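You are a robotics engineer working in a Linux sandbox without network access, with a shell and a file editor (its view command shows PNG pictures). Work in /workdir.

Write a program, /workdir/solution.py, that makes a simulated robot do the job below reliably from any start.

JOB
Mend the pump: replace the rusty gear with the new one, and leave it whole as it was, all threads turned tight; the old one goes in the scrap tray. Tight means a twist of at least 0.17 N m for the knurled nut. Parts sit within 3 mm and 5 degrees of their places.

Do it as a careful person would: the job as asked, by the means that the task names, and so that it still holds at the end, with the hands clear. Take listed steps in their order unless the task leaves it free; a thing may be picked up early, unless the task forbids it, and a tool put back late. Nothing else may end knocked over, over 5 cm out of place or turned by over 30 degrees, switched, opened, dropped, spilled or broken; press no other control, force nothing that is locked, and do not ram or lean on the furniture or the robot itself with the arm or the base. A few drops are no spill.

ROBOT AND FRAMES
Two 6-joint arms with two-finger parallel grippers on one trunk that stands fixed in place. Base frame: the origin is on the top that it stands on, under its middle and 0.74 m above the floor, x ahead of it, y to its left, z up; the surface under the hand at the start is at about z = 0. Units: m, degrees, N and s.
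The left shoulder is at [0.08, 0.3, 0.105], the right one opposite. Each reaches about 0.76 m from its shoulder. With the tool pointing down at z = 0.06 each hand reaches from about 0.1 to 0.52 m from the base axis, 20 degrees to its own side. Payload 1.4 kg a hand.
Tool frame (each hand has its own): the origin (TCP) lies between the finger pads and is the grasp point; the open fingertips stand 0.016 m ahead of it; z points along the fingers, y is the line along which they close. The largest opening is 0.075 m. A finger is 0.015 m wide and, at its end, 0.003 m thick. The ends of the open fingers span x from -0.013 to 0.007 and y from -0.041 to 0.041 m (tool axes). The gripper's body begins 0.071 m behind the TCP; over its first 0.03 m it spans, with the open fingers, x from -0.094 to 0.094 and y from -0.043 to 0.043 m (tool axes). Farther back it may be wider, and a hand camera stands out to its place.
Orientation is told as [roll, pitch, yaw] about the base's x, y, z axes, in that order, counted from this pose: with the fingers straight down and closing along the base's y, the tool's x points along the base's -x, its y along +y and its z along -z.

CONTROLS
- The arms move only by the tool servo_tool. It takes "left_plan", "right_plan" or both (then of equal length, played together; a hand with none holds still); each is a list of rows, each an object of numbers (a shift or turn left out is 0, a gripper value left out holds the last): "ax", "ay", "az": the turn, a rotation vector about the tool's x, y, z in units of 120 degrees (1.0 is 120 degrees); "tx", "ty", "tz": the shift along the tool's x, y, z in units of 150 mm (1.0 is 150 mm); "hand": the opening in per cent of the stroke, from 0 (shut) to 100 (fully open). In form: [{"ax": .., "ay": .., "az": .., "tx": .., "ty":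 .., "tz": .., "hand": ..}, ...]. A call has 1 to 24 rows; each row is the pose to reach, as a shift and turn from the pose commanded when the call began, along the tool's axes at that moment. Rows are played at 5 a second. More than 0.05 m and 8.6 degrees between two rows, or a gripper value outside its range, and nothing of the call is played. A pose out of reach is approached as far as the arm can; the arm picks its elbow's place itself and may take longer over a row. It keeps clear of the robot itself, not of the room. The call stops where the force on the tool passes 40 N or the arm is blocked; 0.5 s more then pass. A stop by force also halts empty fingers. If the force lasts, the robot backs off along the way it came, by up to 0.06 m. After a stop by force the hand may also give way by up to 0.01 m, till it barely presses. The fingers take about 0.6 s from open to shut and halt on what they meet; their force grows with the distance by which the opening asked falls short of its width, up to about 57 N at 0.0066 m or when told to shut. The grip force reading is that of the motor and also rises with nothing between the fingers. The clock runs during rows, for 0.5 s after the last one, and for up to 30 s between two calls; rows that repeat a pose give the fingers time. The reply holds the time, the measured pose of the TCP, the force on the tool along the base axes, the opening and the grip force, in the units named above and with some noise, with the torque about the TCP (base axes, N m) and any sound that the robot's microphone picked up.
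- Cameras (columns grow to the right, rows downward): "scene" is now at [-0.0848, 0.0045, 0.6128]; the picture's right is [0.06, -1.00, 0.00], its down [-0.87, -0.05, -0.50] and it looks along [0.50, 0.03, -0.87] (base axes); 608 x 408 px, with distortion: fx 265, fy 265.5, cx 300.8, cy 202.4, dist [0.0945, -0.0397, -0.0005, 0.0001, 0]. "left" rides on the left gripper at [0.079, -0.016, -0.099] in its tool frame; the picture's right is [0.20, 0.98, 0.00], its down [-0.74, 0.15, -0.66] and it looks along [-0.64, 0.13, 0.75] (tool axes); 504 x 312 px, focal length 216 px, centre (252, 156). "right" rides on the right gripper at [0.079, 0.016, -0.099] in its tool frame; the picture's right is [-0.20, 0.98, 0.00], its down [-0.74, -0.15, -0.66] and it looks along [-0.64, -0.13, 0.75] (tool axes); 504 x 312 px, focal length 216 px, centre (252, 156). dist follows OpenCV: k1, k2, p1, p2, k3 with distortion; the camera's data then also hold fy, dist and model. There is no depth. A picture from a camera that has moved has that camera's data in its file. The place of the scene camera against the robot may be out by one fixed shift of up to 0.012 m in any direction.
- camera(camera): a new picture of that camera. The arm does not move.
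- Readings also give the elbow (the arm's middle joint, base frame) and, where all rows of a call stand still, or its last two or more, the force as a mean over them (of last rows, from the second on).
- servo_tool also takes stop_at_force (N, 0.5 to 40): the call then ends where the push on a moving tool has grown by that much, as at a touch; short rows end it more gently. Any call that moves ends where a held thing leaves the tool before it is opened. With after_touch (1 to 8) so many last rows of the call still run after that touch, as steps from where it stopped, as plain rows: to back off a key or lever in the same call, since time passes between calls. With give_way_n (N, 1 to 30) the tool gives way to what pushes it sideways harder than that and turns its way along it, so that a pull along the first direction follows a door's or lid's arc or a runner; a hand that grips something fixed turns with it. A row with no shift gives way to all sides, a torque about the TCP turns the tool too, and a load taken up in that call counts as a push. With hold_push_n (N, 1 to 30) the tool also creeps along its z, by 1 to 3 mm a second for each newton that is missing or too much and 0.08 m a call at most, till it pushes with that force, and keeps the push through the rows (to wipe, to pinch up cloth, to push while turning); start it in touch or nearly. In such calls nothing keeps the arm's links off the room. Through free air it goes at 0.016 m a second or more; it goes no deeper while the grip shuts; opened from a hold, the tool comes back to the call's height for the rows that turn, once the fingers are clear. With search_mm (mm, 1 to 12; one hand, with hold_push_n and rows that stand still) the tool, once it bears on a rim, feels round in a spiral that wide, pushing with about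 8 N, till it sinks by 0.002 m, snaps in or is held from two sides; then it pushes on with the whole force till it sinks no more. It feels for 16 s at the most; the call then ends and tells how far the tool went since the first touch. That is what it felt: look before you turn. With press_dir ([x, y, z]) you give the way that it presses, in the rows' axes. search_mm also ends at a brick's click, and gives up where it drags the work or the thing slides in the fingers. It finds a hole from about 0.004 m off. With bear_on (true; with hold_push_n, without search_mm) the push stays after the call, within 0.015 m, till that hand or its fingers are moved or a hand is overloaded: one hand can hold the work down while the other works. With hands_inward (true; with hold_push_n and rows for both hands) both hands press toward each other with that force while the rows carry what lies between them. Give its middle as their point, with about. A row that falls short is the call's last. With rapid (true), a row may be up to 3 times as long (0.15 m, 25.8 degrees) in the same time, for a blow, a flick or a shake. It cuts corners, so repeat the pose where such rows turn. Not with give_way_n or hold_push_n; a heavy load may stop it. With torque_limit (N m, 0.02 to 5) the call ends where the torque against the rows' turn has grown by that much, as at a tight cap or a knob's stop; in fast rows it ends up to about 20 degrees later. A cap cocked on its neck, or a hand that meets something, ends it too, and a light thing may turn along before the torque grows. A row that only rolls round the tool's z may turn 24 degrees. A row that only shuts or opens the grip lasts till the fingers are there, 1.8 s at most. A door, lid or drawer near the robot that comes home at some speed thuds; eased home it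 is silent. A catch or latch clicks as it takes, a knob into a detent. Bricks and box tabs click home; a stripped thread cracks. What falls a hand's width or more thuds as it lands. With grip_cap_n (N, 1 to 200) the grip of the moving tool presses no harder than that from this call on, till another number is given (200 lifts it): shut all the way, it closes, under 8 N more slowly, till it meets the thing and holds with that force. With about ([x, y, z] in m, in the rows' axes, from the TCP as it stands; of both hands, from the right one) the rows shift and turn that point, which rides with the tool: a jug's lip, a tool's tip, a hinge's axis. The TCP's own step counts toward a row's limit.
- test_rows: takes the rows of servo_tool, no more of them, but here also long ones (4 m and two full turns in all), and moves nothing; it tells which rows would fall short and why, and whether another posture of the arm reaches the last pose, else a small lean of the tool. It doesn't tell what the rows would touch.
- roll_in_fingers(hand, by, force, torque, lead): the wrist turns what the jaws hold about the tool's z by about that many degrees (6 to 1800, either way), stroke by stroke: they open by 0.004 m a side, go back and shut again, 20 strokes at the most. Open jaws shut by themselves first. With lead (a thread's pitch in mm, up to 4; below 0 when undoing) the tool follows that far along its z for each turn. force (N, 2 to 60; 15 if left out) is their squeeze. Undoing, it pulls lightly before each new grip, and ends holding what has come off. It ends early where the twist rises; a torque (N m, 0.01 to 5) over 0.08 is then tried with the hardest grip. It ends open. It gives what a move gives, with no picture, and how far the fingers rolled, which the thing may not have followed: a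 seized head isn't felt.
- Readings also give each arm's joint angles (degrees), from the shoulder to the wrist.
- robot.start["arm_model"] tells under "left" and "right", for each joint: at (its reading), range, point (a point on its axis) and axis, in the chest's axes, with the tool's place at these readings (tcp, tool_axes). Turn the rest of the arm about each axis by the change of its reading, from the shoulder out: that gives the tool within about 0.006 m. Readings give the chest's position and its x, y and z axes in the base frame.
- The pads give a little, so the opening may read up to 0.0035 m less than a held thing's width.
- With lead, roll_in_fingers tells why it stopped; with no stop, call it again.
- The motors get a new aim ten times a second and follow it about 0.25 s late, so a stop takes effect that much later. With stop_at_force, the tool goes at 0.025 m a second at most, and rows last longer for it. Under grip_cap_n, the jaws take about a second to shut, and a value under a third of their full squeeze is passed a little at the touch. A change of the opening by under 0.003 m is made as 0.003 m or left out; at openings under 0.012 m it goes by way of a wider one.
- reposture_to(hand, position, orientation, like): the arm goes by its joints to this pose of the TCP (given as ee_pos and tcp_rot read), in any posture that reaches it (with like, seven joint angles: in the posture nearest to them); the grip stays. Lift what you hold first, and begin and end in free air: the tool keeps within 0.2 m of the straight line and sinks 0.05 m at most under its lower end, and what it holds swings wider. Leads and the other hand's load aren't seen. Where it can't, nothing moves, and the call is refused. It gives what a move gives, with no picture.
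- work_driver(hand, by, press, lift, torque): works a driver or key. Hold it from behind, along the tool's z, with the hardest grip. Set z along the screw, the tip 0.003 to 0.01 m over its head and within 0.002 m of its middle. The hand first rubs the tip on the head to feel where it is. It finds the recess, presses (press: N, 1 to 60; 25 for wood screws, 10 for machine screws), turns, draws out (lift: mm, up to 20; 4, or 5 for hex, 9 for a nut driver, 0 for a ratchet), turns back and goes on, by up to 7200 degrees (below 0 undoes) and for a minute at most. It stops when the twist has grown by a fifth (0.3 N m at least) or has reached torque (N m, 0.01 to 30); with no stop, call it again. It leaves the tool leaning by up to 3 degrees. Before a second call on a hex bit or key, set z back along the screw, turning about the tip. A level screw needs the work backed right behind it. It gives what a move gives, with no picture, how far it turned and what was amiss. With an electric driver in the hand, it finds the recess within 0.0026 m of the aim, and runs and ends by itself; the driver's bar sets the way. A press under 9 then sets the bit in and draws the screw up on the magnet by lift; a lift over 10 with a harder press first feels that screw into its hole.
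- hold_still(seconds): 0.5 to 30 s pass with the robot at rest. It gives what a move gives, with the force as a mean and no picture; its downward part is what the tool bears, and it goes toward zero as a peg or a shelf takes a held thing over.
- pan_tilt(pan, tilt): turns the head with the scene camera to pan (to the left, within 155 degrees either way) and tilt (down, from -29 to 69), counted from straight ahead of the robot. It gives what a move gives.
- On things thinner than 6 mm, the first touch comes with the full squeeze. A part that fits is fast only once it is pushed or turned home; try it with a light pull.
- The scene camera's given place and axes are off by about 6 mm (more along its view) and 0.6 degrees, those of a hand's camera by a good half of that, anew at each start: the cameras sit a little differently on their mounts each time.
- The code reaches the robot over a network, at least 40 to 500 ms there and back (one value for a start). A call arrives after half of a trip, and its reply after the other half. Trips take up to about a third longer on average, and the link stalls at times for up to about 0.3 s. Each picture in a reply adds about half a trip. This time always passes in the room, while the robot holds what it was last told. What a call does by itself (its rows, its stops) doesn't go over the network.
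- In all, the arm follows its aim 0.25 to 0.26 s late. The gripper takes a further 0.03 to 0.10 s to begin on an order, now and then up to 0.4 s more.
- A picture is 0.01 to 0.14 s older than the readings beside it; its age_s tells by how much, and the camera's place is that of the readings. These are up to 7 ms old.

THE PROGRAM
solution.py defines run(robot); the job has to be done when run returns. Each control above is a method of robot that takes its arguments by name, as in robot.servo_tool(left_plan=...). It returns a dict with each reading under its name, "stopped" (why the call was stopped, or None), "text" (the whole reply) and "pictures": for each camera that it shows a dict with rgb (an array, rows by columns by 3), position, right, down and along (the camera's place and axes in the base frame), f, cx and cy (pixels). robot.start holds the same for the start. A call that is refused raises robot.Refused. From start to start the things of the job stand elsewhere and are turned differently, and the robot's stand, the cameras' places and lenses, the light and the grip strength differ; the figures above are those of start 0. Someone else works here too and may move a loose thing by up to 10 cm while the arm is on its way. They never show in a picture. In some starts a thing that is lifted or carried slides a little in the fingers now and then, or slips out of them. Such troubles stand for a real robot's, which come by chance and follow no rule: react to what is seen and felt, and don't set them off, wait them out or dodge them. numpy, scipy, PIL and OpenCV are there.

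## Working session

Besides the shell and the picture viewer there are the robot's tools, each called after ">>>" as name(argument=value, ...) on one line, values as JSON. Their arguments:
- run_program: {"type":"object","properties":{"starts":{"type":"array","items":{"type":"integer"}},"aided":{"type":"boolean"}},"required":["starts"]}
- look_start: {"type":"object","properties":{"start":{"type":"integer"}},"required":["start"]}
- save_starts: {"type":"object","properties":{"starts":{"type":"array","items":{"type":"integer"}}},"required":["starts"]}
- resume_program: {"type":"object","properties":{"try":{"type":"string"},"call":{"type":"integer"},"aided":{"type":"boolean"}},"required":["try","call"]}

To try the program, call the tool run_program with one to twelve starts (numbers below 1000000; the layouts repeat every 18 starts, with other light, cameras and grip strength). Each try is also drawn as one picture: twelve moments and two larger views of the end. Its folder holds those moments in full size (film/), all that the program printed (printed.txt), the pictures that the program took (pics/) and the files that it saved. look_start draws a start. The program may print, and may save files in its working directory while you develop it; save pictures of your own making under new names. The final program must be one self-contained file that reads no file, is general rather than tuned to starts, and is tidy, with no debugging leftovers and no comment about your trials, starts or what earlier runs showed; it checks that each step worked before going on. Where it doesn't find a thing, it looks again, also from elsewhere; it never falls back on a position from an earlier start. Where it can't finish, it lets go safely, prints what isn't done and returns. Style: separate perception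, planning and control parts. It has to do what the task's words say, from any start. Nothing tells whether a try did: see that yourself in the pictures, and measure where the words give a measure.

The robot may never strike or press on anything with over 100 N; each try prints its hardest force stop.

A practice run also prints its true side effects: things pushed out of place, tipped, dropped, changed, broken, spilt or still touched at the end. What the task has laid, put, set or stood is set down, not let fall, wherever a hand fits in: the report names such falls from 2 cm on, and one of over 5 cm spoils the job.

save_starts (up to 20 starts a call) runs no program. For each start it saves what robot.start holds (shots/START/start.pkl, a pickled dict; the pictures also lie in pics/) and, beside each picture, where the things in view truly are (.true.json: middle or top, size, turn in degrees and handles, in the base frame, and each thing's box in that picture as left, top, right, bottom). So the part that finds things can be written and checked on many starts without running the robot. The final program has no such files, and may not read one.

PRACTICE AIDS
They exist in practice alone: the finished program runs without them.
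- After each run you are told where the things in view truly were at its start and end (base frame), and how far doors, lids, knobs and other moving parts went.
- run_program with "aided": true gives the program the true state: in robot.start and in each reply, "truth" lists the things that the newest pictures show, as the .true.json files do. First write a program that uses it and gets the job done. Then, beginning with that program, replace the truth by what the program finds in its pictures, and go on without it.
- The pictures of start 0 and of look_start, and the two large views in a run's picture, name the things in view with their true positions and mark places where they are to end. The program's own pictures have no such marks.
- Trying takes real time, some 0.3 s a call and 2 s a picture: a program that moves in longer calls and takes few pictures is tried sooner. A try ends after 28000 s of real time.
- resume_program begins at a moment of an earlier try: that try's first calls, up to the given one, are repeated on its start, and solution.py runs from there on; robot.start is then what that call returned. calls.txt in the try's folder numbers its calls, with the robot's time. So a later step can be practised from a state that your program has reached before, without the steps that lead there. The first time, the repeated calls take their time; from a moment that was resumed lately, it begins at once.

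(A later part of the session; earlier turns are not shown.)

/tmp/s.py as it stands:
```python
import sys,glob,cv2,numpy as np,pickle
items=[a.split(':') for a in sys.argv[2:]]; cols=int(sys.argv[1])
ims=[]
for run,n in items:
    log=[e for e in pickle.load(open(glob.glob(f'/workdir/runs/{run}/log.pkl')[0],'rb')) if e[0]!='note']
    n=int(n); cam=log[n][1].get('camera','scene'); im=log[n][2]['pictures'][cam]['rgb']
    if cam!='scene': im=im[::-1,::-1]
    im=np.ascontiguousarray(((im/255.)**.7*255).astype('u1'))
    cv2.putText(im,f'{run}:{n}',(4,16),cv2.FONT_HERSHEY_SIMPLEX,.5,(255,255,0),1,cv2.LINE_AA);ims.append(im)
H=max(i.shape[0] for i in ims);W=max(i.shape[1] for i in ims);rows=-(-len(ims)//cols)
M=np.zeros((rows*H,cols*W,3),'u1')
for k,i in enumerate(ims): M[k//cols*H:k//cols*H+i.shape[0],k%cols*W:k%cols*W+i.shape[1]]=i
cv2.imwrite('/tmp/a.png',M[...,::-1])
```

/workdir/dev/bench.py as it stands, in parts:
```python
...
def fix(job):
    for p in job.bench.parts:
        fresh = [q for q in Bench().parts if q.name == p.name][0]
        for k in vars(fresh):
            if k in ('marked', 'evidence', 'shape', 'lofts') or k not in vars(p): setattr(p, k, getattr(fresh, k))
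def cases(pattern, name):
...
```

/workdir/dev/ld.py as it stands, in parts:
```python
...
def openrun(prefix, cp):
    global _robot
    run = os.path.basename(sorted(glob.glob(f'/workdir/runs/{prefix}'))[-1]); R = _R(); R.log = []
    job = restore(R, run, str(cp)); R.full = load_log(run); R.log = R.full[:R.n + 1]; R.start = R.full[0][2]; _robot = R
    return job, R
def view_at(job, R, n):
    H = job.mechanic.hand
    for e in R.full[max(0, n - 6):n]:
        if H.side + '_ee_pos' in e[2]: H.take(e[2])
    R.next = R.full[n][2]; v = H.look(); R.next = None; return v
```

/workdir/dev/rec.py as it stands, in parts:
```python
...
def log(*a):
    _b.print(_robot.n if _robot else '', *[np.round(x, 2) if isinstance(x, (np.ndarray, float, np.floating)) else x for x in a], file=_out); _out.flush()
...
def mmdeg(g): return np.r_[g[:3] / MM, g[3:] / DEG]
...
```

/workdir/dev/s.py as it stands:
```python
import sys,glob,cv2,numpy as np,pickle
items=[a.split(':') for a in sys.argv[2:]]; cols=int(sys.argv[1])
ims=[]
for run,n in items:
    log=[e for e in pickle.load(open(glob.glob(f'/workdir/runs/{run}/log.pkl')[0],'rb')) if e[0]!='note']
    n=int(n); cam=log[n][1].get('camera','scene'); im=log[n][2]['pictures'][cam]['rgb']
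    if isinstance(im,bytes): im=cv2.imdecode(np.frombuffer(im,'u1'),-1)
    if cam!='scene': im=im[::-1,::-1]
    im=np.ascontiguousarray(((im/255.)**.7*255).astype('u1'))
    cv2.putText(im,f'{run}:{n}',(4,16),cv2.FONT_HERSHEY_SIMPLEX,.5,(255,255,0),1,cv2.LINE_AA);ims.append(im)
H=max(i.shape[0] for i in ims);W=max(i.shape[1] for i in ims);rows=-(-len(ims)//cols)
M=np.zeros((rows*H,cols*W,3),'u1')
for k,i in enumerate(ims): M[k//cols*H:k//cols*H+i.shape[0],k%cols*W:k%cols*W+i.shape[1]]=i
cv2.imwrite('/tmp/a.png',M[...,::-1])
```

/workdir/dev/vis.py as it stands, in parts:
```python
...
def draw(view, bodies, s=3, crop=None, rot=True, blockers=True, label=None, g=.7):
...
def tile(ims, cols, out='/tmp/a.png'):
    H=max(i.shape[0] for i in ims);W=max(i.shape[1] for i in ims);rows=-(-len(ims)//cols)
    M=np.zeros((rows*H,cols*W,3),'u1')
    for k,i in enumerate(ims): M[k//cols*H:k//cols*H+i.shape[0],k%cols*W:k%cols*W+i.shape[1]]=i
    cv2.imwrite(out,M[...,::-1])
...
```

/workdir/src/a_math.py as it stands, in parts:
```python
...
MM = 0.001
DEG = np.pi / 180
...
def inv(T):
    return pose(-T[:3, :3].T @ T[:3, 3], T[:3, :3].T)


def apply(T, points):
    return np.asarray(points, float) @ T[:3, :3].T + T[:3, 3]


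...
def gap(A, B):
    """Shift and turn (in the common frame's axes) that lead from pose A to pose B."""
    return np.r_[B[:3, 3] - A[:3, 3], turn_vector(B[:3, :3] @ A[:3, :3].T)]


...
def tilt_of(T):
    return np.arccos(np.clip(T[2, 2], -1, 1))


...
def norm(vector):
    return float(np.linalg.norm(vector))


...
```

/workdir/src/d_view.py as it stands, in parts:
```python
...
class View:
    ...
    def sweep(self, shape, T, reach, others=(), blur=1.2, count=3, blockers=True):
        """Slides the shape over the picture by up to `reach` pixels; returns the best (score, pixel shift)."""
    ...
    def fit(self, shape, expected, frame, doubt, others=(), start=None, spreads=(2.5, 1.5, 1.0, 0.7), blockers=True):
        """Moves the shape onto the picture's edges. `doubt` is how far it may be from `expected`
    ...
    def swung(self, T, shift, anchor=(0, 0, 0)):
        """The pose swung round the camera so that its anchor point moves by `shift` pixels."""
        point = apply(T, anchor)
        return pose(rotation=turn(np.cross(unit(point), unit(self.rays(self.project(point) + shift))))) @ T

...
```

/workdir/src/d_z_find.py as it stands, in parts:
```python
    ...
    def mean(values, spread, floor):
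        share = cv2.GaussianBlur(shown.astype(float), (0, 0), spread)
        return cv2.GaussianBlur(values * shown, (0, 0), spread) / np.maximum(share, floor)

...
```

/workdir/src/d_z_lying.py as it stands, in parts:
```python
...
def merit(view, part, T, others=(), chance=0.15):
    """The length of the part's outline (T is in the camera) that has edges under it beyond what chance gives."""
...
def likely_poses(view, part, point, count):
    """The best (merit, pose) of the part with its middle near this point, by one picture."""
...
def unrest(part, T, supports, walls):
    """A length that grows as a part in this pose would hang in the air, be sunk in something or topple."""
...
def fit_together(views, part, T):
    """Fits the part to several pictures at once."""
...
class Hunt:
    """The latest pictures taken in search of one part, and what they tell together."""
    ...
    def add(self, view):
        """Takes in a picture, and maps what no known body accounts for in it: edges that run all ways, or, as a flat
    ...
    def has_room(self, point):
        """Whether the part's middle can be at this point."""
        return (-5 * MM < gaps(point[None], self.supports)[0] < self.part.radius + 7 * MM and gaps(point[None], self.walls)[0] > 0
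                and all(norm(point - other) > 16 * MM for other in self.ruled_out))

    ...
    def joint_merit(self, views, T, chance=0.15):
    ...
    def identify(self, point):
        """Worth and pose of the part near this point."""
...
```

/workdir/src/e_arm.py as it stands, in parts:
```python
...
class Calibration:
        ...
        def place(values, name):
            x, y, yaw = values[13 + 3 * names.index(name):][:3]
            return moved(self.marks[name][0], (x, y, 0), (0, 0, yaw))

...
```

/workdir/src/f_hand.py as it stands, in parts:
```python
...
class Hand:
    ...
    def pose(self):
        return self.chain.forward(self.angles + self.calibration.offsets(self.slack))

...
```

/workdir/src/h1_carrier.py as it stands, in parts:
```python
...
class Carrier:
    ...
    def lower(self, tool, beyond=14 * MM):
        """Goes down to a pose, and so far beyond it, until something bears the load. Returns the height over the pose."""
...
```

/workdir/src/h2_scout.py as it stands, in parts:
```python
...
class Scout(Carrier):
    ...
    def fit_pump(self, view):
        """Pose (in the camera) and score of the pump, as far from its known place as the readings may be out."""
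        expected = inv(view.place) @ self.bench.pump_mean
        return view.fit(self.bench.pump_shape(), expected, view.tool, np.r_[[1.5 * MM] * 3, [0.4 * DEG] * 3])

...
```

```bash
cd /workdir && for f in runs/0{28,29,30,32,37}_*/log.txt; do awk -v f=$f '/SLIPPED/ {p=$3" "$4; w=1} w && /hunt view|rise /{s=$0; sub(/.*T:/,"",s); if (length(s)>3) {print substr(f,6,11), p, s; w=0}}' $f; done | cut -c1-110; python3 - <<'E'
import glob,pickle,re
for f in sorted(glob.glob('/workdir/runs/027_*/log.txt')):
    t=open(f).read()
    print(f[14:26], [l[:100] for l in t.split('\n') if 'drop' in l.lower()][:1])
    break
E
sed -n 1,30p dev/drops.py
```

```text
030_start20 sprocket 0.0 (237,150,0 y-93 t0)
030_start20 wear plate (404,385,17 y-90 t0)
030_start21 second nut (224,92,0 y58 t0) (245,109,-3 y107 t73)
030_start21 wear plate (481,232,0 y-59 t0)
030_start21 rusty gear (354,73,8 y-84 t0)
030_start22 sprocket 0.0 (191,128,0 y-90 t0)
030_start22 cover 0.0 (403,280,-1 y-52 t4)
030_start22 cover 0.0 (403,279,-1 y-51 t4)
030_start22 first nut (53,53,-5 y95 t90) (205,23,0 y50 t0)
030_start23 first nut (330,187,61 y73 t0) (340,100,61 y-90 t0)
030_start23 second nut (230,93,0 y150 t0) (175,139,0 y-74 t0)
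030_start23 cover 0.0 (320,383,17 y-89 t0)
030_start24 sprocket 0.0 (185,130,0 y-88 t0)
030_start24 second nut (185,58,0 y-125 t0) (208,11,0 y36 t0)
030_start24 wear plate (355,384,17 y-90 t0)
030_start25 first nut (209,115,-3 y-112 t73) (208,19,0 y91 t0)
030_start25 first nut (151,-83,0 y-80 t90) (208,19,0 y91 t0)
030_start25 sprocket 0.0 (175,124,0 y-89 t0)
030_start26 sprocket 0.0 (238,151,0 y179 t0)
030_start26 first nut (223,90,0 y179 t180) (340,100,61 y-90 t0)
030_start26 wear plate (330,154,46 y-95 t86)
030_start26 new gear (280,276,0 y-150 t0)
030_start27 sprocket 0.0 (250,22,0 y-146 t180)
030_start27 new gear (241,135,0 y37 t0)
030_start27 wear plate (407,287,17 y-90 t0)
030_start28 second nut (340,200,61 y173 t0) (177,107,0 y-81 t0)
030_start29 second nut (229,91,0 y70 t0) (168,126,0 y-80 t0)
030_start29 cover 0.0 (340,150,51 y-90 t0)
030_start29 new gear (308,36,-7 y-146 t90)
030_start30 rusty gear (371,-92,-3 y39 t90)
030_start30 new gear (315,30,41 y-52 t90)
030_start30 new gear (184,18,-15 y-91 t127)
030_start30 cover 0.0 (347,167,0 y2 t10)
030_start31 first nut (245,39,-3 y-33 t73) (340,100,61 y-90 t0)
030_start31 first nut (143,14,-5 y85 t90) (149,93,0 y-65 t0)
032_start60 second nut (290,200,61 y137 t0) (262,-80,-5 y-54 t90)
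032_start62 first nut (119,265,-8 y-48 t73) (340,100,61 y-90 t0)
037_start33 first nut (262,184,-2 y-137 t158) (340,50,61 y-90 t0)
037_start33 cover 0.0 (393,234,-12 y-44 t170)
037_start34 cover 0.0 (381,246,-4 y-25 t17)
037_start34 first nut (240,84,0 y71 t0) (152,120,0 y-79 t0)
037_start34 first nut (205,154,-5 y111 t90) (152,120,0 y-79 t0)
037_start35 cover 0.0 (352,261,0 y-90 t10)
037_start35 cover 0.0 (347,259,0 y-91 t9)
037_start36 second nut (232,95,0 y70 t0) (172,130,0 y89 t0)
037_start36 wear plate (407,361,17 y-90 t0)
037_start36 cover 0.0 (325,382,17 y-90 t0)
037_start37 sprocket 0.0 (442,88,0 y24 t180)
037_start37 wear plate (404,384,17 y-90 t0)
037_start38 rusty gear (338,140,28 y-75 t62)
037_start38 cover 0.0 (324,385,17 y-89 t0)
037_start38 cover 0.0 (322,384,17 y-86 t0)
037_start39 wear plate (417,283,0 y-78 t4)
037_start39 cover 0.0 (304,381,17 y-64 t0)
037_start39 second nut (340,200,61 y165 t0) (206,93,0 y-51 t0)
037_start40 sprocket 0.0 (290,165,75 y-88 t0)
037_start40 second nut (187,65,0 y21 t0) (277,117,53 y46 t73)
037_start41 second nut (229,94,0 y71 t0) (291,103,0 y37 t73)
037_start41 rusty gear (339,140,28 y-79 t64)
037_start41 new gear (159,196,0 y13 t0)
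037_start41 new gear (153,203,0 y13 t0)
037_start42 sprocket 0.0 (405,155,0 y126 t0)
037_start43 cover 0.0 (323,254,-1 y-75 t9)
037_start43 new gear (378,100,0 y161 t0)
027_start18/ ['21 DROP sprocket [234.97 149.5   87.39]']
exec(open('/workdir/dev/ld.py').read())
PUMP = {4:(.29,.15),6:(.29,.15),7:(.29,.15),9:(.34,.05),12:(.34,.05),15:(.34,.1),17:(.34,.1)}
def drops(only=None):
    """Yields (tag, job, part, views, true centre in the calibrated frame or None, tilt, other fallen centres)."""
    for d in ['/workdir/runs/027_start21'] + [f'/workdir/runs/025_start{s}' for s in (6, 10)]:
        run = os.path.basename(d); start = int(run.split('start')[1]); true_pump = np.r_[PUMP.get(start % 18, (.34, .15)), 0]
        lines = open(d + '/log.txt').read().split('\n'); others = []
        events = [(int(l.split()[0]), l) for l in lines if ' DROP ' in l or ' SLIPPED ' in l and run < '026']
        for n0, l in events:
            name = [n for n in ('sprocket', 'first nut', 'second nut', 'cover', 'wear plate', 'rusty gear', 'new gear') if n in l][0]
            if only and not any(o in name for o in only): skip = True
            else: skip = False
            job, R = openrun(run, 'drop_' + name.replace(' ', '_') if 'DROP' in l else 'trouble'); M = job.mechanic; H = M.hand; B = job.bench
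            B.shapes = {}; M.held = None
            part = [p for p in B.parts if p.name == name][0]; part.place = None; part.mounted = False
            last = [int(x.split()[0]) for x in lines if (f'CLOSE {name}' in x or f'LANDED {name}' in x) and int(x.split()[0]) > n0]
            last = max(last) if last else n0 + 4
            views, truth = [], []
            for n in range(n0, min(last + 1, len(R.log))):
                nm, kw, r = R.log[n]
                if H.side + '_ee_pos' in r: H.take(r)
                if nm == 'camera' and kw['camera'] == H.side:
                    truth += [t for t in r.get('truth') or [] if _NAMES[name] in t['name'] and 'centre' in t]
                    if not skip: R.next = r; v = H.look(); v.call = n; views.append(v)
            centre = tilt = None
            cands = [(apply(M.pump_mean, np.array(t['centre']) - true_pump), t['tilt']) for t in truth]
            known = [apply(p.place if not p.mounted else M.pump_mean @ p.seat, p.middle) for p in B.nuts if p is not part and (p.mounted or p.place is not None)] if 'nut' in name else []
            cands = [c for c in cands if all(norm(c[0] - k) > 0.009 for k in known + [o for o, nm in others if 'nut' in nm and 'nut' in name])]
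            if cands: centre, tilt = cands[-1]
            if not skip: yield f'{run[:3]}s{start}:{name}', job, part, views, centre, tilt, [o for o, _ in others]
```

```bash
cd /workdir && sed -n '/===== 11/,/===== 12/p' runs/037_start33/log.txt | grep -v "in hand\|hunt view\|travelled\|  pump" | cut -c1-170 | head -70
```

```text
244 ===== 11 put on the cover clock 494.6 cpu 48
244 grip cover pinch 0 lean 0.0 tool tilt 0.0 heading 89.23 o 65.5
246    spot cover  0.76 [320.7  334.9   15.28 179.19   0.46] [ 0.3   0.26 -0.62  0.45  0.08 -0.04] T:(330,338,17 y90 t0)
248    spot cover  0.75 [320.76 334.69  15.22 179.19   0.57] [ 0.06 -0.21 -0.05  0.56  0.1   0.  ] T:(330,338,17 y90 t0)
249    settled [-0.07  0.45 -0.2  -0.18  0.18  0.23] 1
250 at grip [ 0.41 -0.2   0.7  -0.05 -0.25 -0.23]
251 closed on cover 49.7 54.9
253    held at [-14.36 238.8   24.33] 1.16 hold [-2.86 -0.08 18.56] T:(329,338,26 y90 t1)
253 INJECT cover 29 39
255 SLIPPED cover 0.0 [334.56 151.9  100.86] 
255 TROUBLE 2 put on the cover | the cover slipped from the fingers | install > put_in > travel > inject > check_hold
255 CHECKPOINT t2 call 255
261    lead 0 1.36 [385.99 230.19   8.52] 170.24
265    CLOSE cover 1.51 [385.27 230.9    7.58] 170.06 170.16
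265 grip cover pinch 0 lean 124.13 tool tilt 47.17 heading -47.85 o 65.5
267    spot cover fallen 0.44 [ 384.34  227.78   21.93 -179.57  171.39] [-1.49 -1.34  3.76 -1.57  0.44 -1.37] T:(393,234,-12 y-44 t170)
269    spot cover fallen 0.46 [383.88 227.07  23.09 175.8  172.04] [-0.45 -0.71  1.16 -0.51 -0.49 -0.76] T:(393,234,-12 y-44 t170)
270    settled [ 0.03 -0.35  0.42 -0.21  0.07  0.17] 1
271 at grip [ 1.22  0.35  1.2   0.17 -0.22  0.33]
272 closed on cover 49.7 54.6
274    held at [ 46.12 135.56  23.82] 168.62 hold [-4.86 -0.23 14.37] T:(385,236,-12 y-46 t168)
274 parking cover [208.45 492.03  60.7 ] tilt 74.22 lean 122.22
277    held at [-122.14  390.16   79.02] 76.94 hold [-4.49 -0.22 14.61] T:(213,496,12 y141 t78)
279 lowered [ 2.95  3.08  5.23  0.92 -0.19 -0.78] [ 0.3 -1.5  5.4] -3.5
286    lead 0 2.52 [240.14 455.47   9.42] 2.4
290    CLOSE cover 2.96 [240.4  455.47  10.26] 2.46 -130.48
290 grip cover pinch 0 lean 0.0 tool tilt 0.0 heading 139.52 o 65.5
292    spot cover fallen 0.76 [ 240.58  455.21   -0.54 -130.59    1.76] [ 0.27 -0.72 -0.05  0.68  1.62 -0.11] T:(250,456,0 y141 t0)
294    spot cover fallen 0.73 [ 241.06  454.27   -0.74 -130.49    1.48] [ 0.48 -0.94 -0.21  1.26  0.77  0.1 ] T:(250,456,0 y141 t0)
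295    settled [-0.72 -0.45  0.95  0.47 -0.16 -0.02] 1
296 at grip [-0.06 -0.68  1.53  0.07 -0.24 -0.03]
297 closed on cover 49.7 55.2
299    held at [-96.96 356.47   7.49] 1.66 hold [-2.79 -0.14 16.95] T:(248,455,6 y141 t1)
303    held at [ 0.59 -0.41 95.16] 0.34 hold [-3.02  0.04 17.34] T:(340,99,94 y-90 t1)
305    held at [ 0.17  1.56 89.63] 0.26 hold [-3.07  0.05 17.42] T:(340,102,90 y-90 t1)
309    settled [-1.    1.05 -1.4   0.2   0.15  0.09] 3
310    down 80.0 [ 0.92  0.42 28.49 -0.23 -0.08  0.32] [ 3.6 -2.8 -0.8] 
311    down 71.0 [-0.24 -0.13 17.24 -0.01  0.27 -0.05] [ 1.1  0.  -1.3] 
312    down 62.0 [-0.58 -1.19  9.92 -0.12  0.03  0.05] [ 0.4  0.4 -1.2] 
313    down 53.0 [-0.76 -0.22 -0.61  0.14  0.37 -0.01] [ 0.  -0.3 -2.3] 
314    down 47.0 [-0.31 -0.4  -0.34 -0.13  0.15  0.02] [ 3.2 -3.9  0.1] 
315    held at [-0.28 -0.48 50.49] 0.2 hold [-3.15  0.08 17.59] T:(340,101,51 y-90 t1)
319    rise cover -0.36 0.56 0.59 T:(340,101,51 y-90 t0)
319 CHECKPOINT 12 call 319
319 ===== 12 screw on the first nut clock 635.5 cpu 83
```

```bash
cd /workdir && grep -n "TROUBLE\|CLOSE\|SLIPPED\|^[0-9]* grip\|leaflet" runs/037_start42/log.txt | cut -c1-200; sed -n '/===== 14/,$p' runs/037_start42/log.txt | cut -c1-200 | head -30
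```

```text
24:11 leaflet [419.  151.3   0. ] True
39:21 SLIPPED sprocket 0.0 [257.66 145.47  96.52] 
40:21 TROUBLE 1 take off the sprocket | the sprocket slipped from the fingers | take_off > put_aside > park > travel > inject > check_hold
51:31    CLOSE sprocket 0.72 [413.1  242.14  23.07] 74.54 92.54
57:35    CLOSE sprocket 0.61 [419.18 140.21  11.71] 67.34 102.18
71:45    CLOSE sprocket 0.72 [418.77  22.16  11.37] 73.49 109.15
77:49    CLOSE sprocket 0.06 [ 302.11 -151.06   11.22] 60.9 113.11
83:53    CLOSE sprocket 0.27 [420.7   84.96  11.02] 61.73 103.23
118:81    CLOSE sprocket 0.0 [420.4   93.51  17.  ] 0.0 0.0
129:90    CLOSE sprocket 0.57 [255.14 151.82  54.  ] 78.77 90.68
152:108    CLOSE sprocket 0.45 [416.24 189.06  12.  ] 48.96 116.11
175:126    CLOSE sprocket 0.31 [396.02 160.83  13.31] 4.38 -53.12
198:145    CLOSE sprocket 0.6 [415.91 120.17  13.46] 77.76 93.12
221:164    CLOSE sprocket 0.1 [386.67 174.03  11.81] 6.6 10.36
244:189    CLOSE sprocket 0.12 [-132.17  258.94   20.64] 60.23 -87.69
250:195    CLOSE sprocket -1.18 [-147.6   268.56    1.18] 59.88 -112.46
253:251 TROUBLE 2 take off the first nut | there is no clear way for the hand | take_off > remove > unscrew > reach_nut > reach_into_pump > travel > route
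386:397    CLOSE rusty gear 1.92 [ 278.84 -150.07   24.01] 1.16 26.28
392:399 grip new gear pinch 0 lean 0.0 tool tilt 0.0 heading -59.05 o 27.0
419:420 grip wear plate pinch 0 lean 0.0 tool tilt 0.0 heading -89.61 o 71.5
449:447 grip cover pinch 0 lean 0.0 tool tilt 0.0 heading -89.42 o 65.5
478:474 grip first nut pinch 0 lean 0.0 tool tilt 0.0 heading -59.78 o 40.5
546:539 grip second nut pinch 0 lean 0.0 tool tilt 0.0 heading -59.88 o 40.5
613:606 grip sprocket pinch 0 lean 48.62 tool tilt 41.0 heading -84.92 o 49.5
614:606 TROUBLE 3 click on the sprocket | there is no clear way for the hand | click_on > put_in > fetch > pick_up > travel > route
616:608 grip sprocket pinch 0 lean 48.62 tool tilt 41.0 heading -84.92 o 49.5
617:608 TROUBLE 4 click on the sprocket | there is no clear way for the hand | click_on > put_in > fetch > pick_up > travel > route
619:609 grip sprocket pinch 0 lean 48.62 tool tilt 41.0 heading -84.92 o 49.5
620:609 TROUBLE 5 click on the sprocket | there is no clear way for the hand | click_on > put_in > fetch > pick_up > travel > route
622:610 grip sprocket pinch 0 lean 48.62 tool tilt 41.0 heading -84.92 o 49.5
623:610 TROUBLE 6 click on the sprocket | there is no clear way for the hand | click_on > put_in > fetch > pick_up > travel > route
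606 ===== 14 click on the sprocket clock 1213.8 cpu 203
606 grip sprocket pinch 0 lean 48.62 tool tilt 41.0 heading -84.92 o 49.5
606 TROUBLE 3 click on the sprocket | there is no clear way for the hand | click_on > put_in > fetch > pick_up > travel > route
606 CHECKPOINT t3 call 606
608 grip sprocket pinch 0 lean 48.62 tool tilt 41.0 heading -84.92 o 49.5
608 TROUBLE 4 click on the sprocket | there is no clear way for the hand | click_on > put_in > fetch > pick_up > travel > route
608 CHECKPOINT t4 call 608
609 grip sprocket pinch 0 lean 48.62 tool tilt 41.0 heading -84.92 o 49.5
609 TROUBLE 5 click on the sprocket | there is no clear way for the hand | click_on > put_in > fetch > pick_up > travel > route
609 CHECKPOINT t5 call 609
610 grip sprocket pinch 0 lean 48.62 tool tilt 41.0 heading -84.92 o 49.5
610 TROUBLE 6 click on the sprocket | there is no clear way for the hand | click_on > put_in > fetch > pick_up > travel > route
610 CHECKPOINT t6 call 610
610 GIVE UP click on the sprocket
612 travelled 10 rows [ 0.12 -0.72 -0.48  0.01  0.17 -0.08]
```

```bash
cd /workdir && sed -n '39,60p;170,176p' runs/037_start42/log.txt | cut -c1-150; python3 dev/s.py 2 037_start42:27 037_start42:29 037_start42:33 037_start42:35 037_start42:124 037_start42:126
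```

```text
21 SLIPPED sprocket 0.0 [257.66 145.47  96.52] 
21 TROUBLE 1 take off the sprocket | the sprocket slipped from the fingers | take_off > put_aside > park > travel > inject > check_hold
21 CHECKPOINT t1 call 21
24 travelled 7 rows [ 0.19 -2.73 -0.05  0.05  0.07 -0.79]
25    hunt view 0.61 T:(405,155,0 y126 t0)
26 travelled 13 rows [-1.22 -0.03  0.38 -0.28 -0.17 -0.14]
27    hunt view 0.67 T:(405,155,0 y126 t0)
27    lead 0 1.68 [419.39 239.28  22.14] 46.95
28 travelled 18 rows [ 0.99 -0.22 -2.13  0.18  0.28  0.36]
29    hunt view 0.64 T:(405,155,0 y126 t0)
30 travelled 14 rows [ 1.05  2.07 -0.98 -0.04  0.41  0.37]
31    hunt view 0.83 T:(405,155,0 y126 t0)
31    CLOSE sprocket 0.72 [413.1  242.14  23.07] 74.54 92.54
31    lead 0 0.6 [406.3  147.31  11.73] 46.24
32 travelled 17 rows [-2.73  0.19 -0.13 -0.02 -0.12 -0.16]
33    hunt view 0.62 T:(405,155,0 y126 t0)
34 travelled 17 rows [ 1.27  3.25  1.93 -0.23 -0.3   0.32]
35    hunt view 0.74 T:(405,155,0 y126 t0)
35    CLOSE sprocket 0.61 [419.18 140.21  11.71] 67.34 102.18
35    lead 0 -0.07 [323.43 191.64  80.68] 41.82
35    lead 0 -0.28 [378.95 168.2   23.06] 49.96
36 travelled 12 rows [ 0.32  1.22 -0.72  0.49  0.27  0.1 ]
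122    lead 14 1.1 [403.65 162.81  24.6 ] 60.06
123 travelled 19 rows [-1.56 -0.61  1.74 -0.1  -0.32 -0.08]
124    hunt view 0.63 T:(405,155,0 y126 t0)
125 travelled 17 rows [ 0.98  2.43 -0.96 -0.01  0.03  0.19]
126    hunt view 0.76 T:(405,155,0 y126 t0)
126    CLOSE sprocket 0.31 [396.02 160.83  13.31] 4.38 -53.12
126    lead 14 0.25 [323.66 152.89  25.56] 81.38
```

View /tmp/a.png

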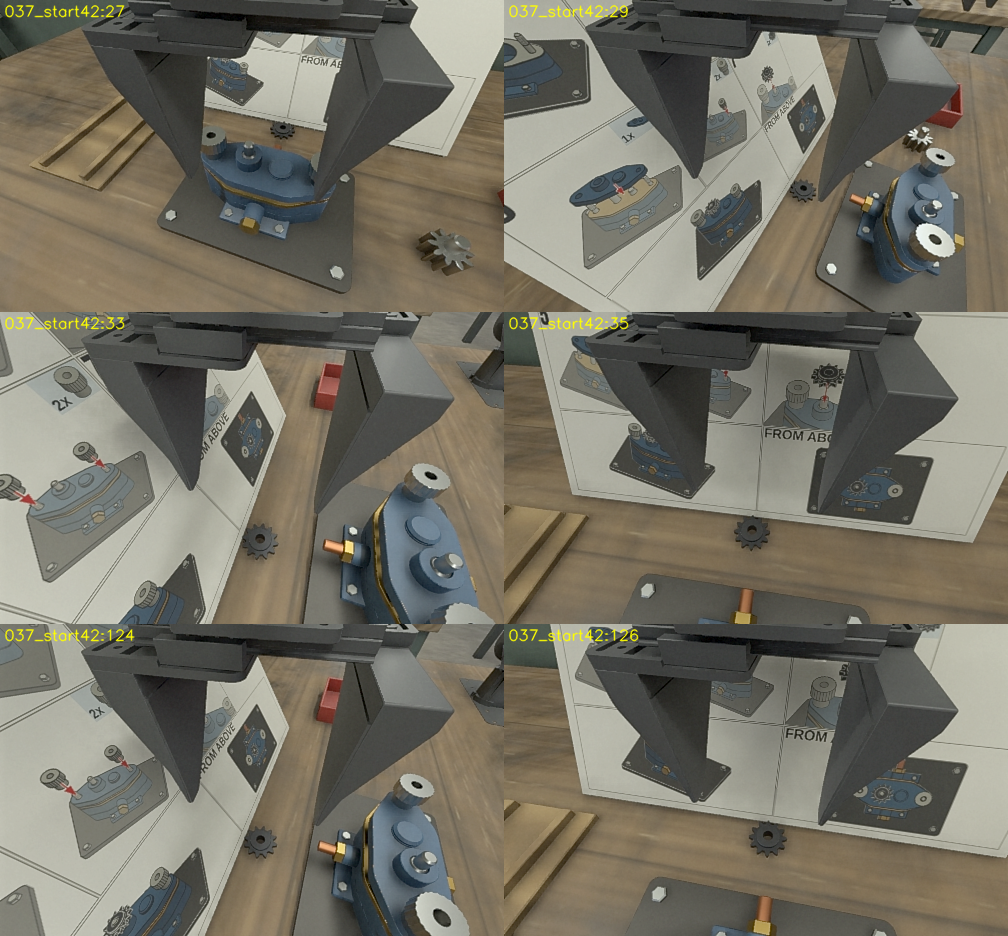

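```bash
cd /workdir && cat > /tmp/t.py <<'E'
exec(open('/workdir/dev/ld.py').read())
job,R=openrun('037_start42','t1'); M=job.mechanic; B=job.bench; part=B.sprocket
hunt=Hunt(part,B)
for n in (33,35):
    v=view_at(job,R,n); T,s=M.fit_pump(v); B.pump.place=v.place@T; log(mmdeg(gap(B.pump_mean,B.pump.place))); hunt.add(v)
pt=np.array([406.3,147.31,11.73])*MM
ims=[]
for v in hunt.views:
    L=likely_poses(v,part,pt,7)
    for m,T in L[:4]:
        T2=fit_together(hunt.views,part,T)
        log(m/MM, apply(T,part.middle)/MM, tilt_of(T)/DEG,'->',apply(T2,part.middle)/MM, tilt_of(T2)/DEG, hunt.joint_merit(hunt.views,T2)/MM, unrest(part,T2,hunt.supports,hunt.walls)/MM, hunt.has_room(apply(T2,part.middle)))
    T=L[0][1]
    ims.append(draw(v,[(part.shape,inv(v.place)@T),(B.leaflet.shape,inv(v.place)@B.leaflet.place)],s=4,crop=(150,170,350,280)))
tile(ims,1)
E
OMP_NUM_THREADS=1 python3 /tmp/t.py
```

```text
[ 0.13  1.   -1.23 -0.16  0.08  0.35]
[-1.31 -1.48 -0.43 -0.07  0.03 -0.26]
74.86 [402.43 155.95   3.3 ] 1.36 -> [402.15 158.11   8.21] 2.58 27.05 0.0 True
73.0 [402.49 156.37   4.11] 2.46 -> [402.16 158.05   8.09] 3.24 26.21 0.0 True
72.1 [402.19 156.36   4.24] 4.88 -> [402.05 158.17   8.24] 2.55 28.08 0.0 True
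70.71 [422.85 139.47  18.41] 99.85 -> [420.23 142.45  14.07] 101.43 20.54 1.83 True
63.53 [398.02 152.25   8.32] 10.29 -> [398.87 152.42   6.46] 6.64 24.48 0.0 True
62.74 [397.92 151.87   8.66] 9.68 -> [398.92 152.41   6.42] 6.88 25.63 0.0 True
59.35 [399.03 152.29   6.77] 2.46 -> [398.72 152.36   7.43] 0.59 24.62 0.0 True
59.0 [399.1  152.26   6.72] 2.65 -> [398.7  152.35   7.45] 0.57 25.04 0.0 True
```

View /tmp/a.png

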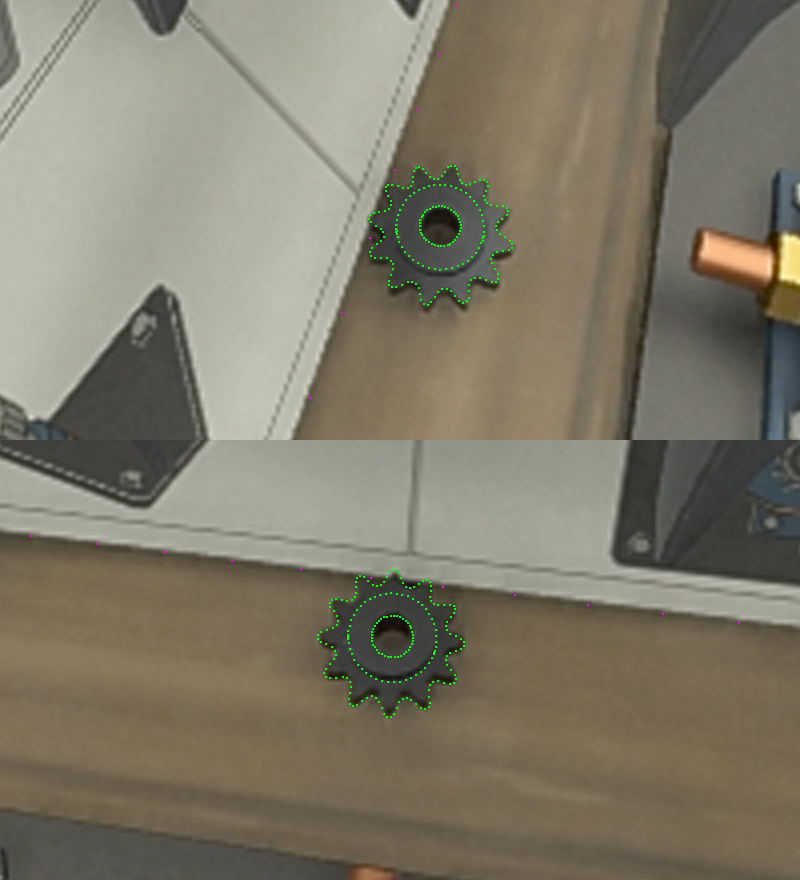

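```bash
cd /workdir && cat dev/bench.py; sed -n 60,232p src/d_view.py
```

```text
"""Offline benchmark of Hunt.identify on all logged close looks."""
exec(open('/workdir/dev/ld.py').read())
import re, time
def fix(job):
    for p in job.bench.parts:
        fresh = [q for q in Bench().parts if q.name == p.name][0]
        for k in vars(fresh):
            if k in ('marked', 'evidence', 'shape', 'lofts') or k not in vars(p): setattr(p, k, getattr(fresh, k))
def cases(pattern, name):
    for f in sorted(glob.glob(f'/workdir/runs/{pattern}/log.txt')):
        run = f.split('/')[-2]; cp = None; views = []; count = 0
        for l in open(f):
            w = l.split()
            if len(w) < 3: continue
            if w[1] == 'CHECKPOINT': cp = w[2]; views = []
            if 'hunt view' in l: views.append(int(w[0])); truth = l
            if w[1] == 'CLOSE' and name in l:
                part = ' '.join(w[2:]).split(' [')[0].rsplit(' ', 1)[0]; worth = float(' '.join(w[2:]).split(' [')[0].rsplit(' ', 1)[1])
                point = np.array(re.search(r'\[([^\]]*)\]', l).group(1).split(), float) * MM
                T = [np.array(m, float) for m in re.findall(r'\((-?\d+),(-?\d+),(-?\d+) y(-?\d+) t(\d+)\)', truth)]
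                count += 1
                if count <= 14: yield run, cp, part, views[-6:], point, worth, T
def evaluate(pattern, name, only=None):
    cache = {}
    for run, cp, pname, calls, point, old, truths in cases(pattern, name):
        if (run, cp) not in cache: cache = {(run, cp): openrun(run, cp)}
        job, R = cache[run, cp]; fix(job); M = job.mechanic; B = M.bench
        part = [p for p in B.parts if p.name == pname][0]; part.mounted = False; part.misses = []
        near = [t for t in truths if np.hypot(*(t[:2] - point[:2] / MM)) < 28]
        if only is not None and bool(near) != only: continue
        hunt = Hunt(part, B)
        for n in calls:
            view = view_at(job, R, n); T, score = M.fit_pump(view); B.pump.place = view.place @ T if score > 0.42 else B.pump_mean; hunt.add(view)
        t = time.time(); w, T = hunt.identify(point)
        tilt = tilt_of(T) / DEG; tt = near[0][4] if near else None
        err = None if tt is None else min(abs(tilt - tt), abs(180 - tilt - tt) if part.two_faced else 999)
        print(f'{run}:{calls[-1]} {pname} old {old:.2f} new {w:.2f} tilt {tilt:.0f} true {tt}', 'FALSE' if tt is None else 'BAD' if err > 10 else '', f'{time.time() - t:.1f}s', flush=True)
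if len(sys.argv) > 2: evaluate(sys.argv[1], sys.argv[2])
        values = cv2.remap(image, grid, None, cv2.INTER_LINEAR, borderMode=cv2.BORDER_REPLICATE)
        return values.reshape(pixels.shape[:-1] + image.shape[2:])

    def hidden(self, points, bodies, grow):
        result = np.zeros(len(points), bool)
        for shape, T in bodies:
            back = inv(T)
            result |= shape.hides(back[:3, 3], apply(back, points), grow)
        return result

    def visible(self, shape, T, others=(), blockers=True):
        """Indices of the shape's edge points that show in the picture."""
        eye = inv(T)[:3, 3]
        front = np.einsum('ikj,ij->ik', shape.faces, eye - shape.points) > 0
        index = np.flatnonzero((front[:, 0] != front[:, 1]) | (shape.crease & front[:, 0]))
        points = apply(T, shape.points[index])
        keep = (points[:, 2] > 0.02) & self.inside(self.project(points))
        index, points = index[keep], points[keep]
        hidden = self.hidden(points, [(shape, T), *others], -0.25 * MM)
        if blockers:
            hidden |= self.hidden(points, self.blockers, 1.0 * MM)
        return index[~hidden]

    def outline(self, shape, T, index):
        """Points, pixels, edge normals in the picture and weights (edge length in pixels)."""
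        points = apply(T, shape.points[index])
        pixels = self.project(points)
        run = self.project(points + shape.steps[index] @ T[:3, :3].T) - pixels
        length = np.maximum(np.hypot(*run.T), 1e-6)
        normals = np.c_[run[:, 1], -run[:, 0]] / length[:, None]
        return points, pixels, normals, np.minimum(length, 3) * shape.weights[index]

    def edge_peaks(self, pixels, normals, reach):
        """Along each normal: offsets (px) and strengths (0 to 1) of the changes of tone."""
        offsets = np.arange(-reach - 2, reach + 3, dtype=float)
        line = pixels[:, None] + offsets[None, :, None] * normals[:, None]
        along = np.c_[-normals[:, 1], normals[:, 0]][:, None] * 0.8
        before, after = self.sample(self.tones, line - along), self.sample(self.tones, line + along)
        tones = (before + after) / 2
        across = np.linalg.norm(tones[:, 2:] - tones[:, :-2], axis=2) / 2
        lengthwise = np.linalg.norm(after - before, axis=2)[:, 2:-2] / 1.6
        low, mid, high = across[:, :-2], across[:, 1:-1], across[:, 2:]
        peak = (mid >= low) & (mid > high)
        shift = np.where(peak, 0.5 * (low - high) / np.minimum(low - 2 * mid + high, -1e-9), 0)
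        square = mid ** 2 / (mid ** 2 + lengthwise ** 2 + 1e-9)
        return offsets[2:-2] + shift, peak * mid ** 2 / (mid ** 2 + 0.04 ** 2) * square ** 3

    def match(self, pixels, normals, spread):
        """The likeliest edge near each point: its offset along the normal, and the trust in it."""
        offsets, strength = self.edge_peaks(pixels, normals, int(np.ceil(2.2 * spread)))
        belief = strength * np.exp(-0.5 * (offsets / spread) ** 2)
        best = belief.argmax(1)
        rows = np.arange(len(best))
        return offsets[rows, best], belief[rows, best]

    def slopes(self, points, pixels, normals, frame):
        """How far each point moves along its normal for a shift and turn of the body in `frame`."""
        flat = points[:, :2] / points[:, 2:]
        scaled = normals * self.focal
        pull = np.c_[scaled, -(scaled * flat).sum(1)] / points[:, 2:]
        return np.c_[pull @ frame[:3, :3], np.cross(points - frame[:3, 3], pull) @ frame[:3, :3]]

    @cached_property
    def gradients(self):
        """The products xx, yy and xy of the tones' slopes."""
        dx = cv2.Sobel(self.tones, -1, 1, 0, scale=0.125)
        dy = cv2.Sobel(self.tones, -1, 0, 1, scale=0.125)
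        return (dx * dx).sum(2), (dy * dy).sum(2), (dx * dy).sum(2)

    @cached_property
    def grain(self):
        """Like the gradients, but all clear edges count alike."""
        xx, yy, xy = self.gradients
        return cv2.GaussianBlur(np.dstack([xx, yy, xy]) / (xx + yy + 0.06 ** 2)[..., None], (0, 0), 1.2)

    def edge_maps(self, blur):
        """Edge strength for each of eight directions, spread out by so many pixels, with a blank border."""
        if blur not in self.maps:
            xx, yy, xy = self.gradients
            energy = xx + yy + 1e-9
            maps = []
            for angle in np.arange(8) * np.pi / 8:
                c, s = np.cos(angle), np.sin(angle)
                share = (c * c * xx + 2 * c * s * xy + s * s * yy) / energy
                strength = (share ** 6 * energy / (energy + 0.05 ** 2)).astype(np.float32)
                maps.append(cv2.GaussianBlur(strength, (0, 0), blur))
            maps = np.array(maps)
            self.maps[blur] = np.pad(maps - 0.6 * maps.mean(0), ((0, 0), (FARTHEST, FARTHEST), (FARTHEST, FARTHEST)))
        return self.maps[blur]

    def sweep(self, shape, T, reach, others=(), blur=1.2, count=3, blockers=True):
        """Slides the shape over the picture by up to `reach` pixels; returns the best (score, pixel shift)."""
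        index = self.visible(shape, T, others, blockers)
        if len(index) < 8:
            return []
        _, pixels, normals, weights = self.outline(shape, T, index[::1 + len(index) // 400])
        kind = np.round(np.arctan2(normals[:, 1], normals[:, 0]) / (np.pi / 8)).astype(int) % 8
        reach = min(reach, FARTHEST)
        maps, size = self.edge_maps(blur)[:, FARTHEST - reach:, FARTHEST - reach:], 2 * reach + 1
        total = np.zeros((size, size), np.float32)
        weights = weights * np.sqrt(len(index) / len(weights) / weights.sum())
        for (u, v), k, weight in zip(np.round(pixels).astype(int).tolist(), kind.tolist(), weights.tolist()):
            total += weight * maps[k, v:v + size, u:u + size]
        rows, columns = np.nonzero(total >= cv2.dilate(total, np.ones((7, 7), np.uint8)))
        order = np.argsort(-total[rows, columns])[:count]
        return [(float(total[rows[k], columns[k]]), np.array([columns[k], rows[k]]) - reach) for k in order]

    def score(self, shape, T, index):
        """The share of the shape's visible outline that has an edge under it."""
        if len(index) < 8:
            return 0.0
        _, pixels, normals, weights = self.outline(shape, T, index)
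        return float(self.match(pixels, normals, 0.8)[1] @ weights / weights.sum())

    def silhouette(self, bodies):
        """1 for the pixels that show these bodies."""
        mask = np.zeros((self.height, self.width), np.uint8)
        for shape, T in bodies:
            for loft in shape.lofts:
                corners = apply(T, loft.rings.reshape(-1, 3))
                if loft.hides and corners[:, 2].min() > 5 * MM:
                    cv2.fillConvexPoly(mask, cv2.convexHull(np.round(self.project(corners)).astype(np.int32)), 1)
        return mask

    def tint_of(self, shape, T):
        """The (red, yellow) that shows inside the shape's outline; None if it is hidden."""
        mask = cv2.erode(self.silhouette([(shape, T)]) & (1 - self.silhouette(self.blockers)), np.ones((3, 3)))
        return np.median(self.colours[mask > 0], 0)[:2] if mask.sum() > 20 else None

    def pull(self, shape, T, index, frame, spread):
        """Normal equations for the shift and turn in `frame` that brings the shape's points onto edges."""
        if len(index) < 8:
            return np.zeros((6, 6)), np.zeros(6)
        points, pixels, normals, weights = self.outline(shape, T, index)
        offsets, trust = self.match(pixels, normals, spread)
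        slopes = self.slopes(points, pixels, normals, frame)
        weighted = slopes.T * (trust * weights / (EDGE_PIXELS * spread ** 2))
        return weighted @ slopes, weighted @ offsets

    def fit(self, shape, expected, frame, doubt, others=(), start=None, spreads=(2.5, 1.5, 1.0, 0.7), blockers=True):
        """Moves the shape onto the picture's edges. `doubt` is how far it may be from `expected`
        (shifts along, and turns about, the axes of `frame`). Returns its pose and score."""
        T = expected if start is None else start
        change = inv(frame) @ T @ inv(expected) @ frame
        twist = np.r_[change[:3, 3], turn_vector(change[:3, :3])]
        index = []
        for stage, spread in enumerate(spreads):
            if stage % 2 == 0:
                index = self.visible(shape, T, others, blockers)
            for _ in range(3):
                stiffness, force = self.pull(shape, T, index, pose(apply(frame, twist[:3]), frame[:3, :3]), spread)
                twist = twist + np.linalg.solve(stiffness + np.diag(doubt ** -2.0), force - twist / doubt ** 2)
                T = frame @ twist_pose(twist) @ inv(frame) @ expected
        return T, self.score(shape, T, index)

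    def search(self, shape, guesses, reach, fitter, others=(), blur=1.5, tries=3, blockers=True):
        """Sweeps each guessed pose over the picture and refines the best hits with fitter(T, pixel shift)."""
        hits = [(score, k, shift) for k, T in enumerate(guesses)
                for score, shift in self.sweep(shape, T, reach, others, blur, 2, blockers)]
        hits.sort(key=lambda hit: -hit[0])
        fits = [fitter(guesses[k], shift) for _, k, shift in hits[:tries]]
        return max(fits, key=lambda fit: fit[1], default=(guesses[0], 0.0))

    def swung(self, T, shift, anchor=(0, 0, 0)):
        """The pose swung round the camera so that its anchor point moves by `shift` pixels."""
        point = apply(T, anchor)
        return pose(rotation=turn(np.cross(unit(point), unit(self.rays(self.project(point) + shift))))) @ T

    def slid(self, T, shift, normal, anchor=(0, 0, 0)):
        """The pose slid in a plane so that its anchor point moves by `shift` pixels."""
        point = apply(T, anchor)
        ray = self.rays(self.project(point) + shift)
        return moved(T, ray * (point @ normal) / (ray @ normal) - point)
```

```bash
cd /workdir && cat > dev/bench2.py <<'E'
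"""Variants of Hunt.identify on all logged close looks. usage: bench2.py pattern name out"""
import sys; A = sys.argv[1:]; sys.argv = sys.argv[:1]
exec(open('/workdir/dev/bench.py').read())
plain = Hunt.joint_merit
def swept(self, views, T, chance=0.15):
    part, merits = self.part, []
    for view in views:
        seen = inv(view.place) @ T
        reach = int(3 * MM * view.focal[0] / norm(seen[:3, 3])) + 1
        for _, shift in view.sweep(part.marked, seen, reach, view.others, 1.2, 1):
            seen = view.swung(seen, shift, part.middle)
        seen, _ = view.fit(part.shape, seen, seen @ pose(part.middle), np.r_[[0.7 * MM] * 3, [1 * DEG] * 3], view.others, spreads=(1.2, 0.8))
        merits.append(merit(view, part, seen, view.others, chance))
    return np.mean(merits) - unrest(part, T, self.supports, self.walls)
cache = {}; rows = []
for run, cp, pname, calls, point, old, truths in cases(A[0], A[1]):
    try:
        if (run, cp) not in cache: cache = {(run, cp): openrun(run, cp)}
    except Exception as e: print(run, cp, e); continue
    job, R = cache[run, cp]; fix(job); M = job.mechanic; B = M.bench; M.held = None
    part = [p for p in B.parts if p.name == pname][0]; part.mounted = False; part.misses = []
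    near = [t for t in truths if np.hypot(*(t[:2] - point[:2] / MM)) < 28]
    out = []
    for corrected in (0, 1):
        hunt = Hunt(part, B)
        for n in calls:
            view = view_at(job, R, n); T, score = M.fit_pump(view)
            B.pump.place = B.pump_mean
            if score > 0.42:
                if corrected: view.place = B.pump_mean @ inv(T)
                else: B.pump.place = view.place @ T
            hunt.add(view)
        for f in (plain, swept):
            Hunt.joint_merit = f
            w, T = hunt.identify(point)
            tilt = tilt_of(T) / DEG; tt = near[0][4] if near else None
            err = -1 if tt is None else min(abs(tilt - tt), abs(180 - tilt - tt) if part.two_faced else 999)
            out.append(f'{w:5.2f}/{err:3.0f}')
    print(f'{run}:{calls[-1]:<4} {pname[-6:]:6} {"TRUE " if near else "FALSE"}', *out, flush=True)
E
(OMP_NUM_THREADS=1 python3 dev/bench2.py '03[027]_start*[02468]' '' > /tmp/b1.txt 2>&1 &  OMP_NUM_THREADS=1 python3 dev/bench2.py '03[027]_start*[13579]' '' > /tmp/b2.txt 2>&1; wait); cat /tmp/b1.txt /tmp/b2.txt | wc -l
```

```text
Still running in the background as job /tmp/bash_jobs.1000/d59858570ce8 (pid 5236).
```

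```bash
ls /tmp/bash_jobs.1000/d59858570ce8; ps aux | grep bench2 | head -3; wc -l /tmp/b1.txt /tmp/b2.txt; tail -2 /tmp/b1.txt /tmp/b2.txt
```

```text
pid
rc
stderr
stdout
waiter
agent     5265  0.0  0.0   4320  2660 ?        S    07:25   0:00 grep bench2
   96 /tmp/b1.txt
   54 /tmp/b2.txt
  150 totaltail: option used in invalid context -- 2
```

```bash
cd /workdir; cat /tmp/b1.txt /tmp/b2.txt | python3 -c "
import sys,re,numpy as np
rows=[]
for l in sys.stdin:
    m=re.findall(r'(-?[\d.]+)/\s*(-?\d+)',l)
    if len(m)!=4: print('??',l[:150]); continue
    w=l.split(); kind='nut' if 'nut' in l else 'gear' if 'gear' in l else 'plate' if 'plate' in l else 'cover' if 'cover' in l else 'sprocket'
    rows.append((kind,'TRUE' in l,np.array(m,float),l))
np.set_printoptions(precision=2,suppress=True,linewidth=200)
for kind in ('nut','gear','plate','cover','sprocket'):
    T=np.array([r[2] for r in rows if r[0]==kind and r[1]]); F=np.array([r[2] for r in rows if r[0]==kind and not r[1]])
    print(kind,len(T),len(F))
    if len(T): print('  true min',T[:,:,0].min(0),'p20',np.percentile(T[:,:,0],20,axis=0),'med',np.median(T[:,:,0],0),'bad',(T[:,:,1]>10).sum(0))
    if len(F): print('  false max',F[:,:,0].max(0),'p80',np.percentile(F[:,:,0],80,axis=0))
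for r in rows:
    if r[1] and (r[2][:,0].min()<1.1 or r[2][:,1].max()>10) or not r[1] and r[2][:,0].max()>0.85: print(r[3],end='')
"
```

```text
nut 34 32
  true min [0. 0. 0. 0.] p20 [1.59 1.61 1.53 1.54] med [2.22 2.13 2.17 2.21] bad [3 3 2 2]
  false max [4.07 4.07 4.09 4.09] p80 [0.33 0.38 0.37 0.39]
gear 37 0
  true min [0.74 0.74 0.8  0.8 ] p20 [1.61 1.68 1.66 1.7 ] med [1.9  1.91 1.85 1.89] bad [2 1 1 1]
plate 7 6
  true min [1.32 1.32 1.2  1.21] p20 [1.47 1.48 1.54 1.54] med [1.95 1.95 1.92 1.93] bad [0 0 0 0]
  false max [0.41 0.43 0.43 0.43] p80 [0.29 0.37 0.38 0.39]
cover 13 0
  true min [1.51 1.52 1.55 1.54] p20 [2.34 2.35 2.36 2.36] med [2.49 2.49 2.55 2.55] bad [0 0 0 0]
sprocket 11 10
  true min [0.29 0.72 0.18 0.66] p20 [0.85 0.98 1.12 1.12] med [1.54 1.6  1.63 1.63] bad [2 1 2 1]
  false max [0.76 0.84 0.84 0.83] p80 [0.62 0.77 0.65 0.7 ]
030_start22:495  st nut FALSE  0.56/ -1  0.66/ -1  0.24/ -1  0.87/ -1
030_start30:265  w gear TRUE   1.66/ 74  1.79/  1  1.80/  1  1.70/  1
030_start30:295  w gear TRUE   1.03/  1  1.05/  1  1.02/  1  1.05/  1
032_start60:681  nd nut TRUE   0.19/ 38  0.17/ 38  0.08/ 38  0.05/ 39
032_start60:700  nd nut TRUE   1.47/ 14  1.45/ 14  1.26/  1  1.32/  7
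037_start38:167  y gear TRUE   0.93/  1  0.93/  1  0.94/  2  0.94/  2
037_start42:35   rocket TRUE   0.82/ 66  0.76/ 66  0.86/ 66  0.81/ 66
037_start42:126  rocket TRUE   0.85/ 59  0.98/  6  1.93/  1  1.96/  1
037_start42:164  rocket TRUE   0.29/  3  0.72/  2  0.18/ 49  0.66/  7
030_start21:110  nd nut TRUE   0.00/  0  0.00/  0  0.00/  0  0.00/  0
030_start21:190  nd nut TRUE   1.80/ 73  1.73/ 73  1.78/ 73  1.78/ 73
030_start25:369  st nut FALSE  4.07/ -1  4.07/ -1  4.09/ -1  4.09/ -1
037_start41:172  y gear TRUE   0.74/ 55  0.74/ 55  0.80/ 56  0.80/ 56
```

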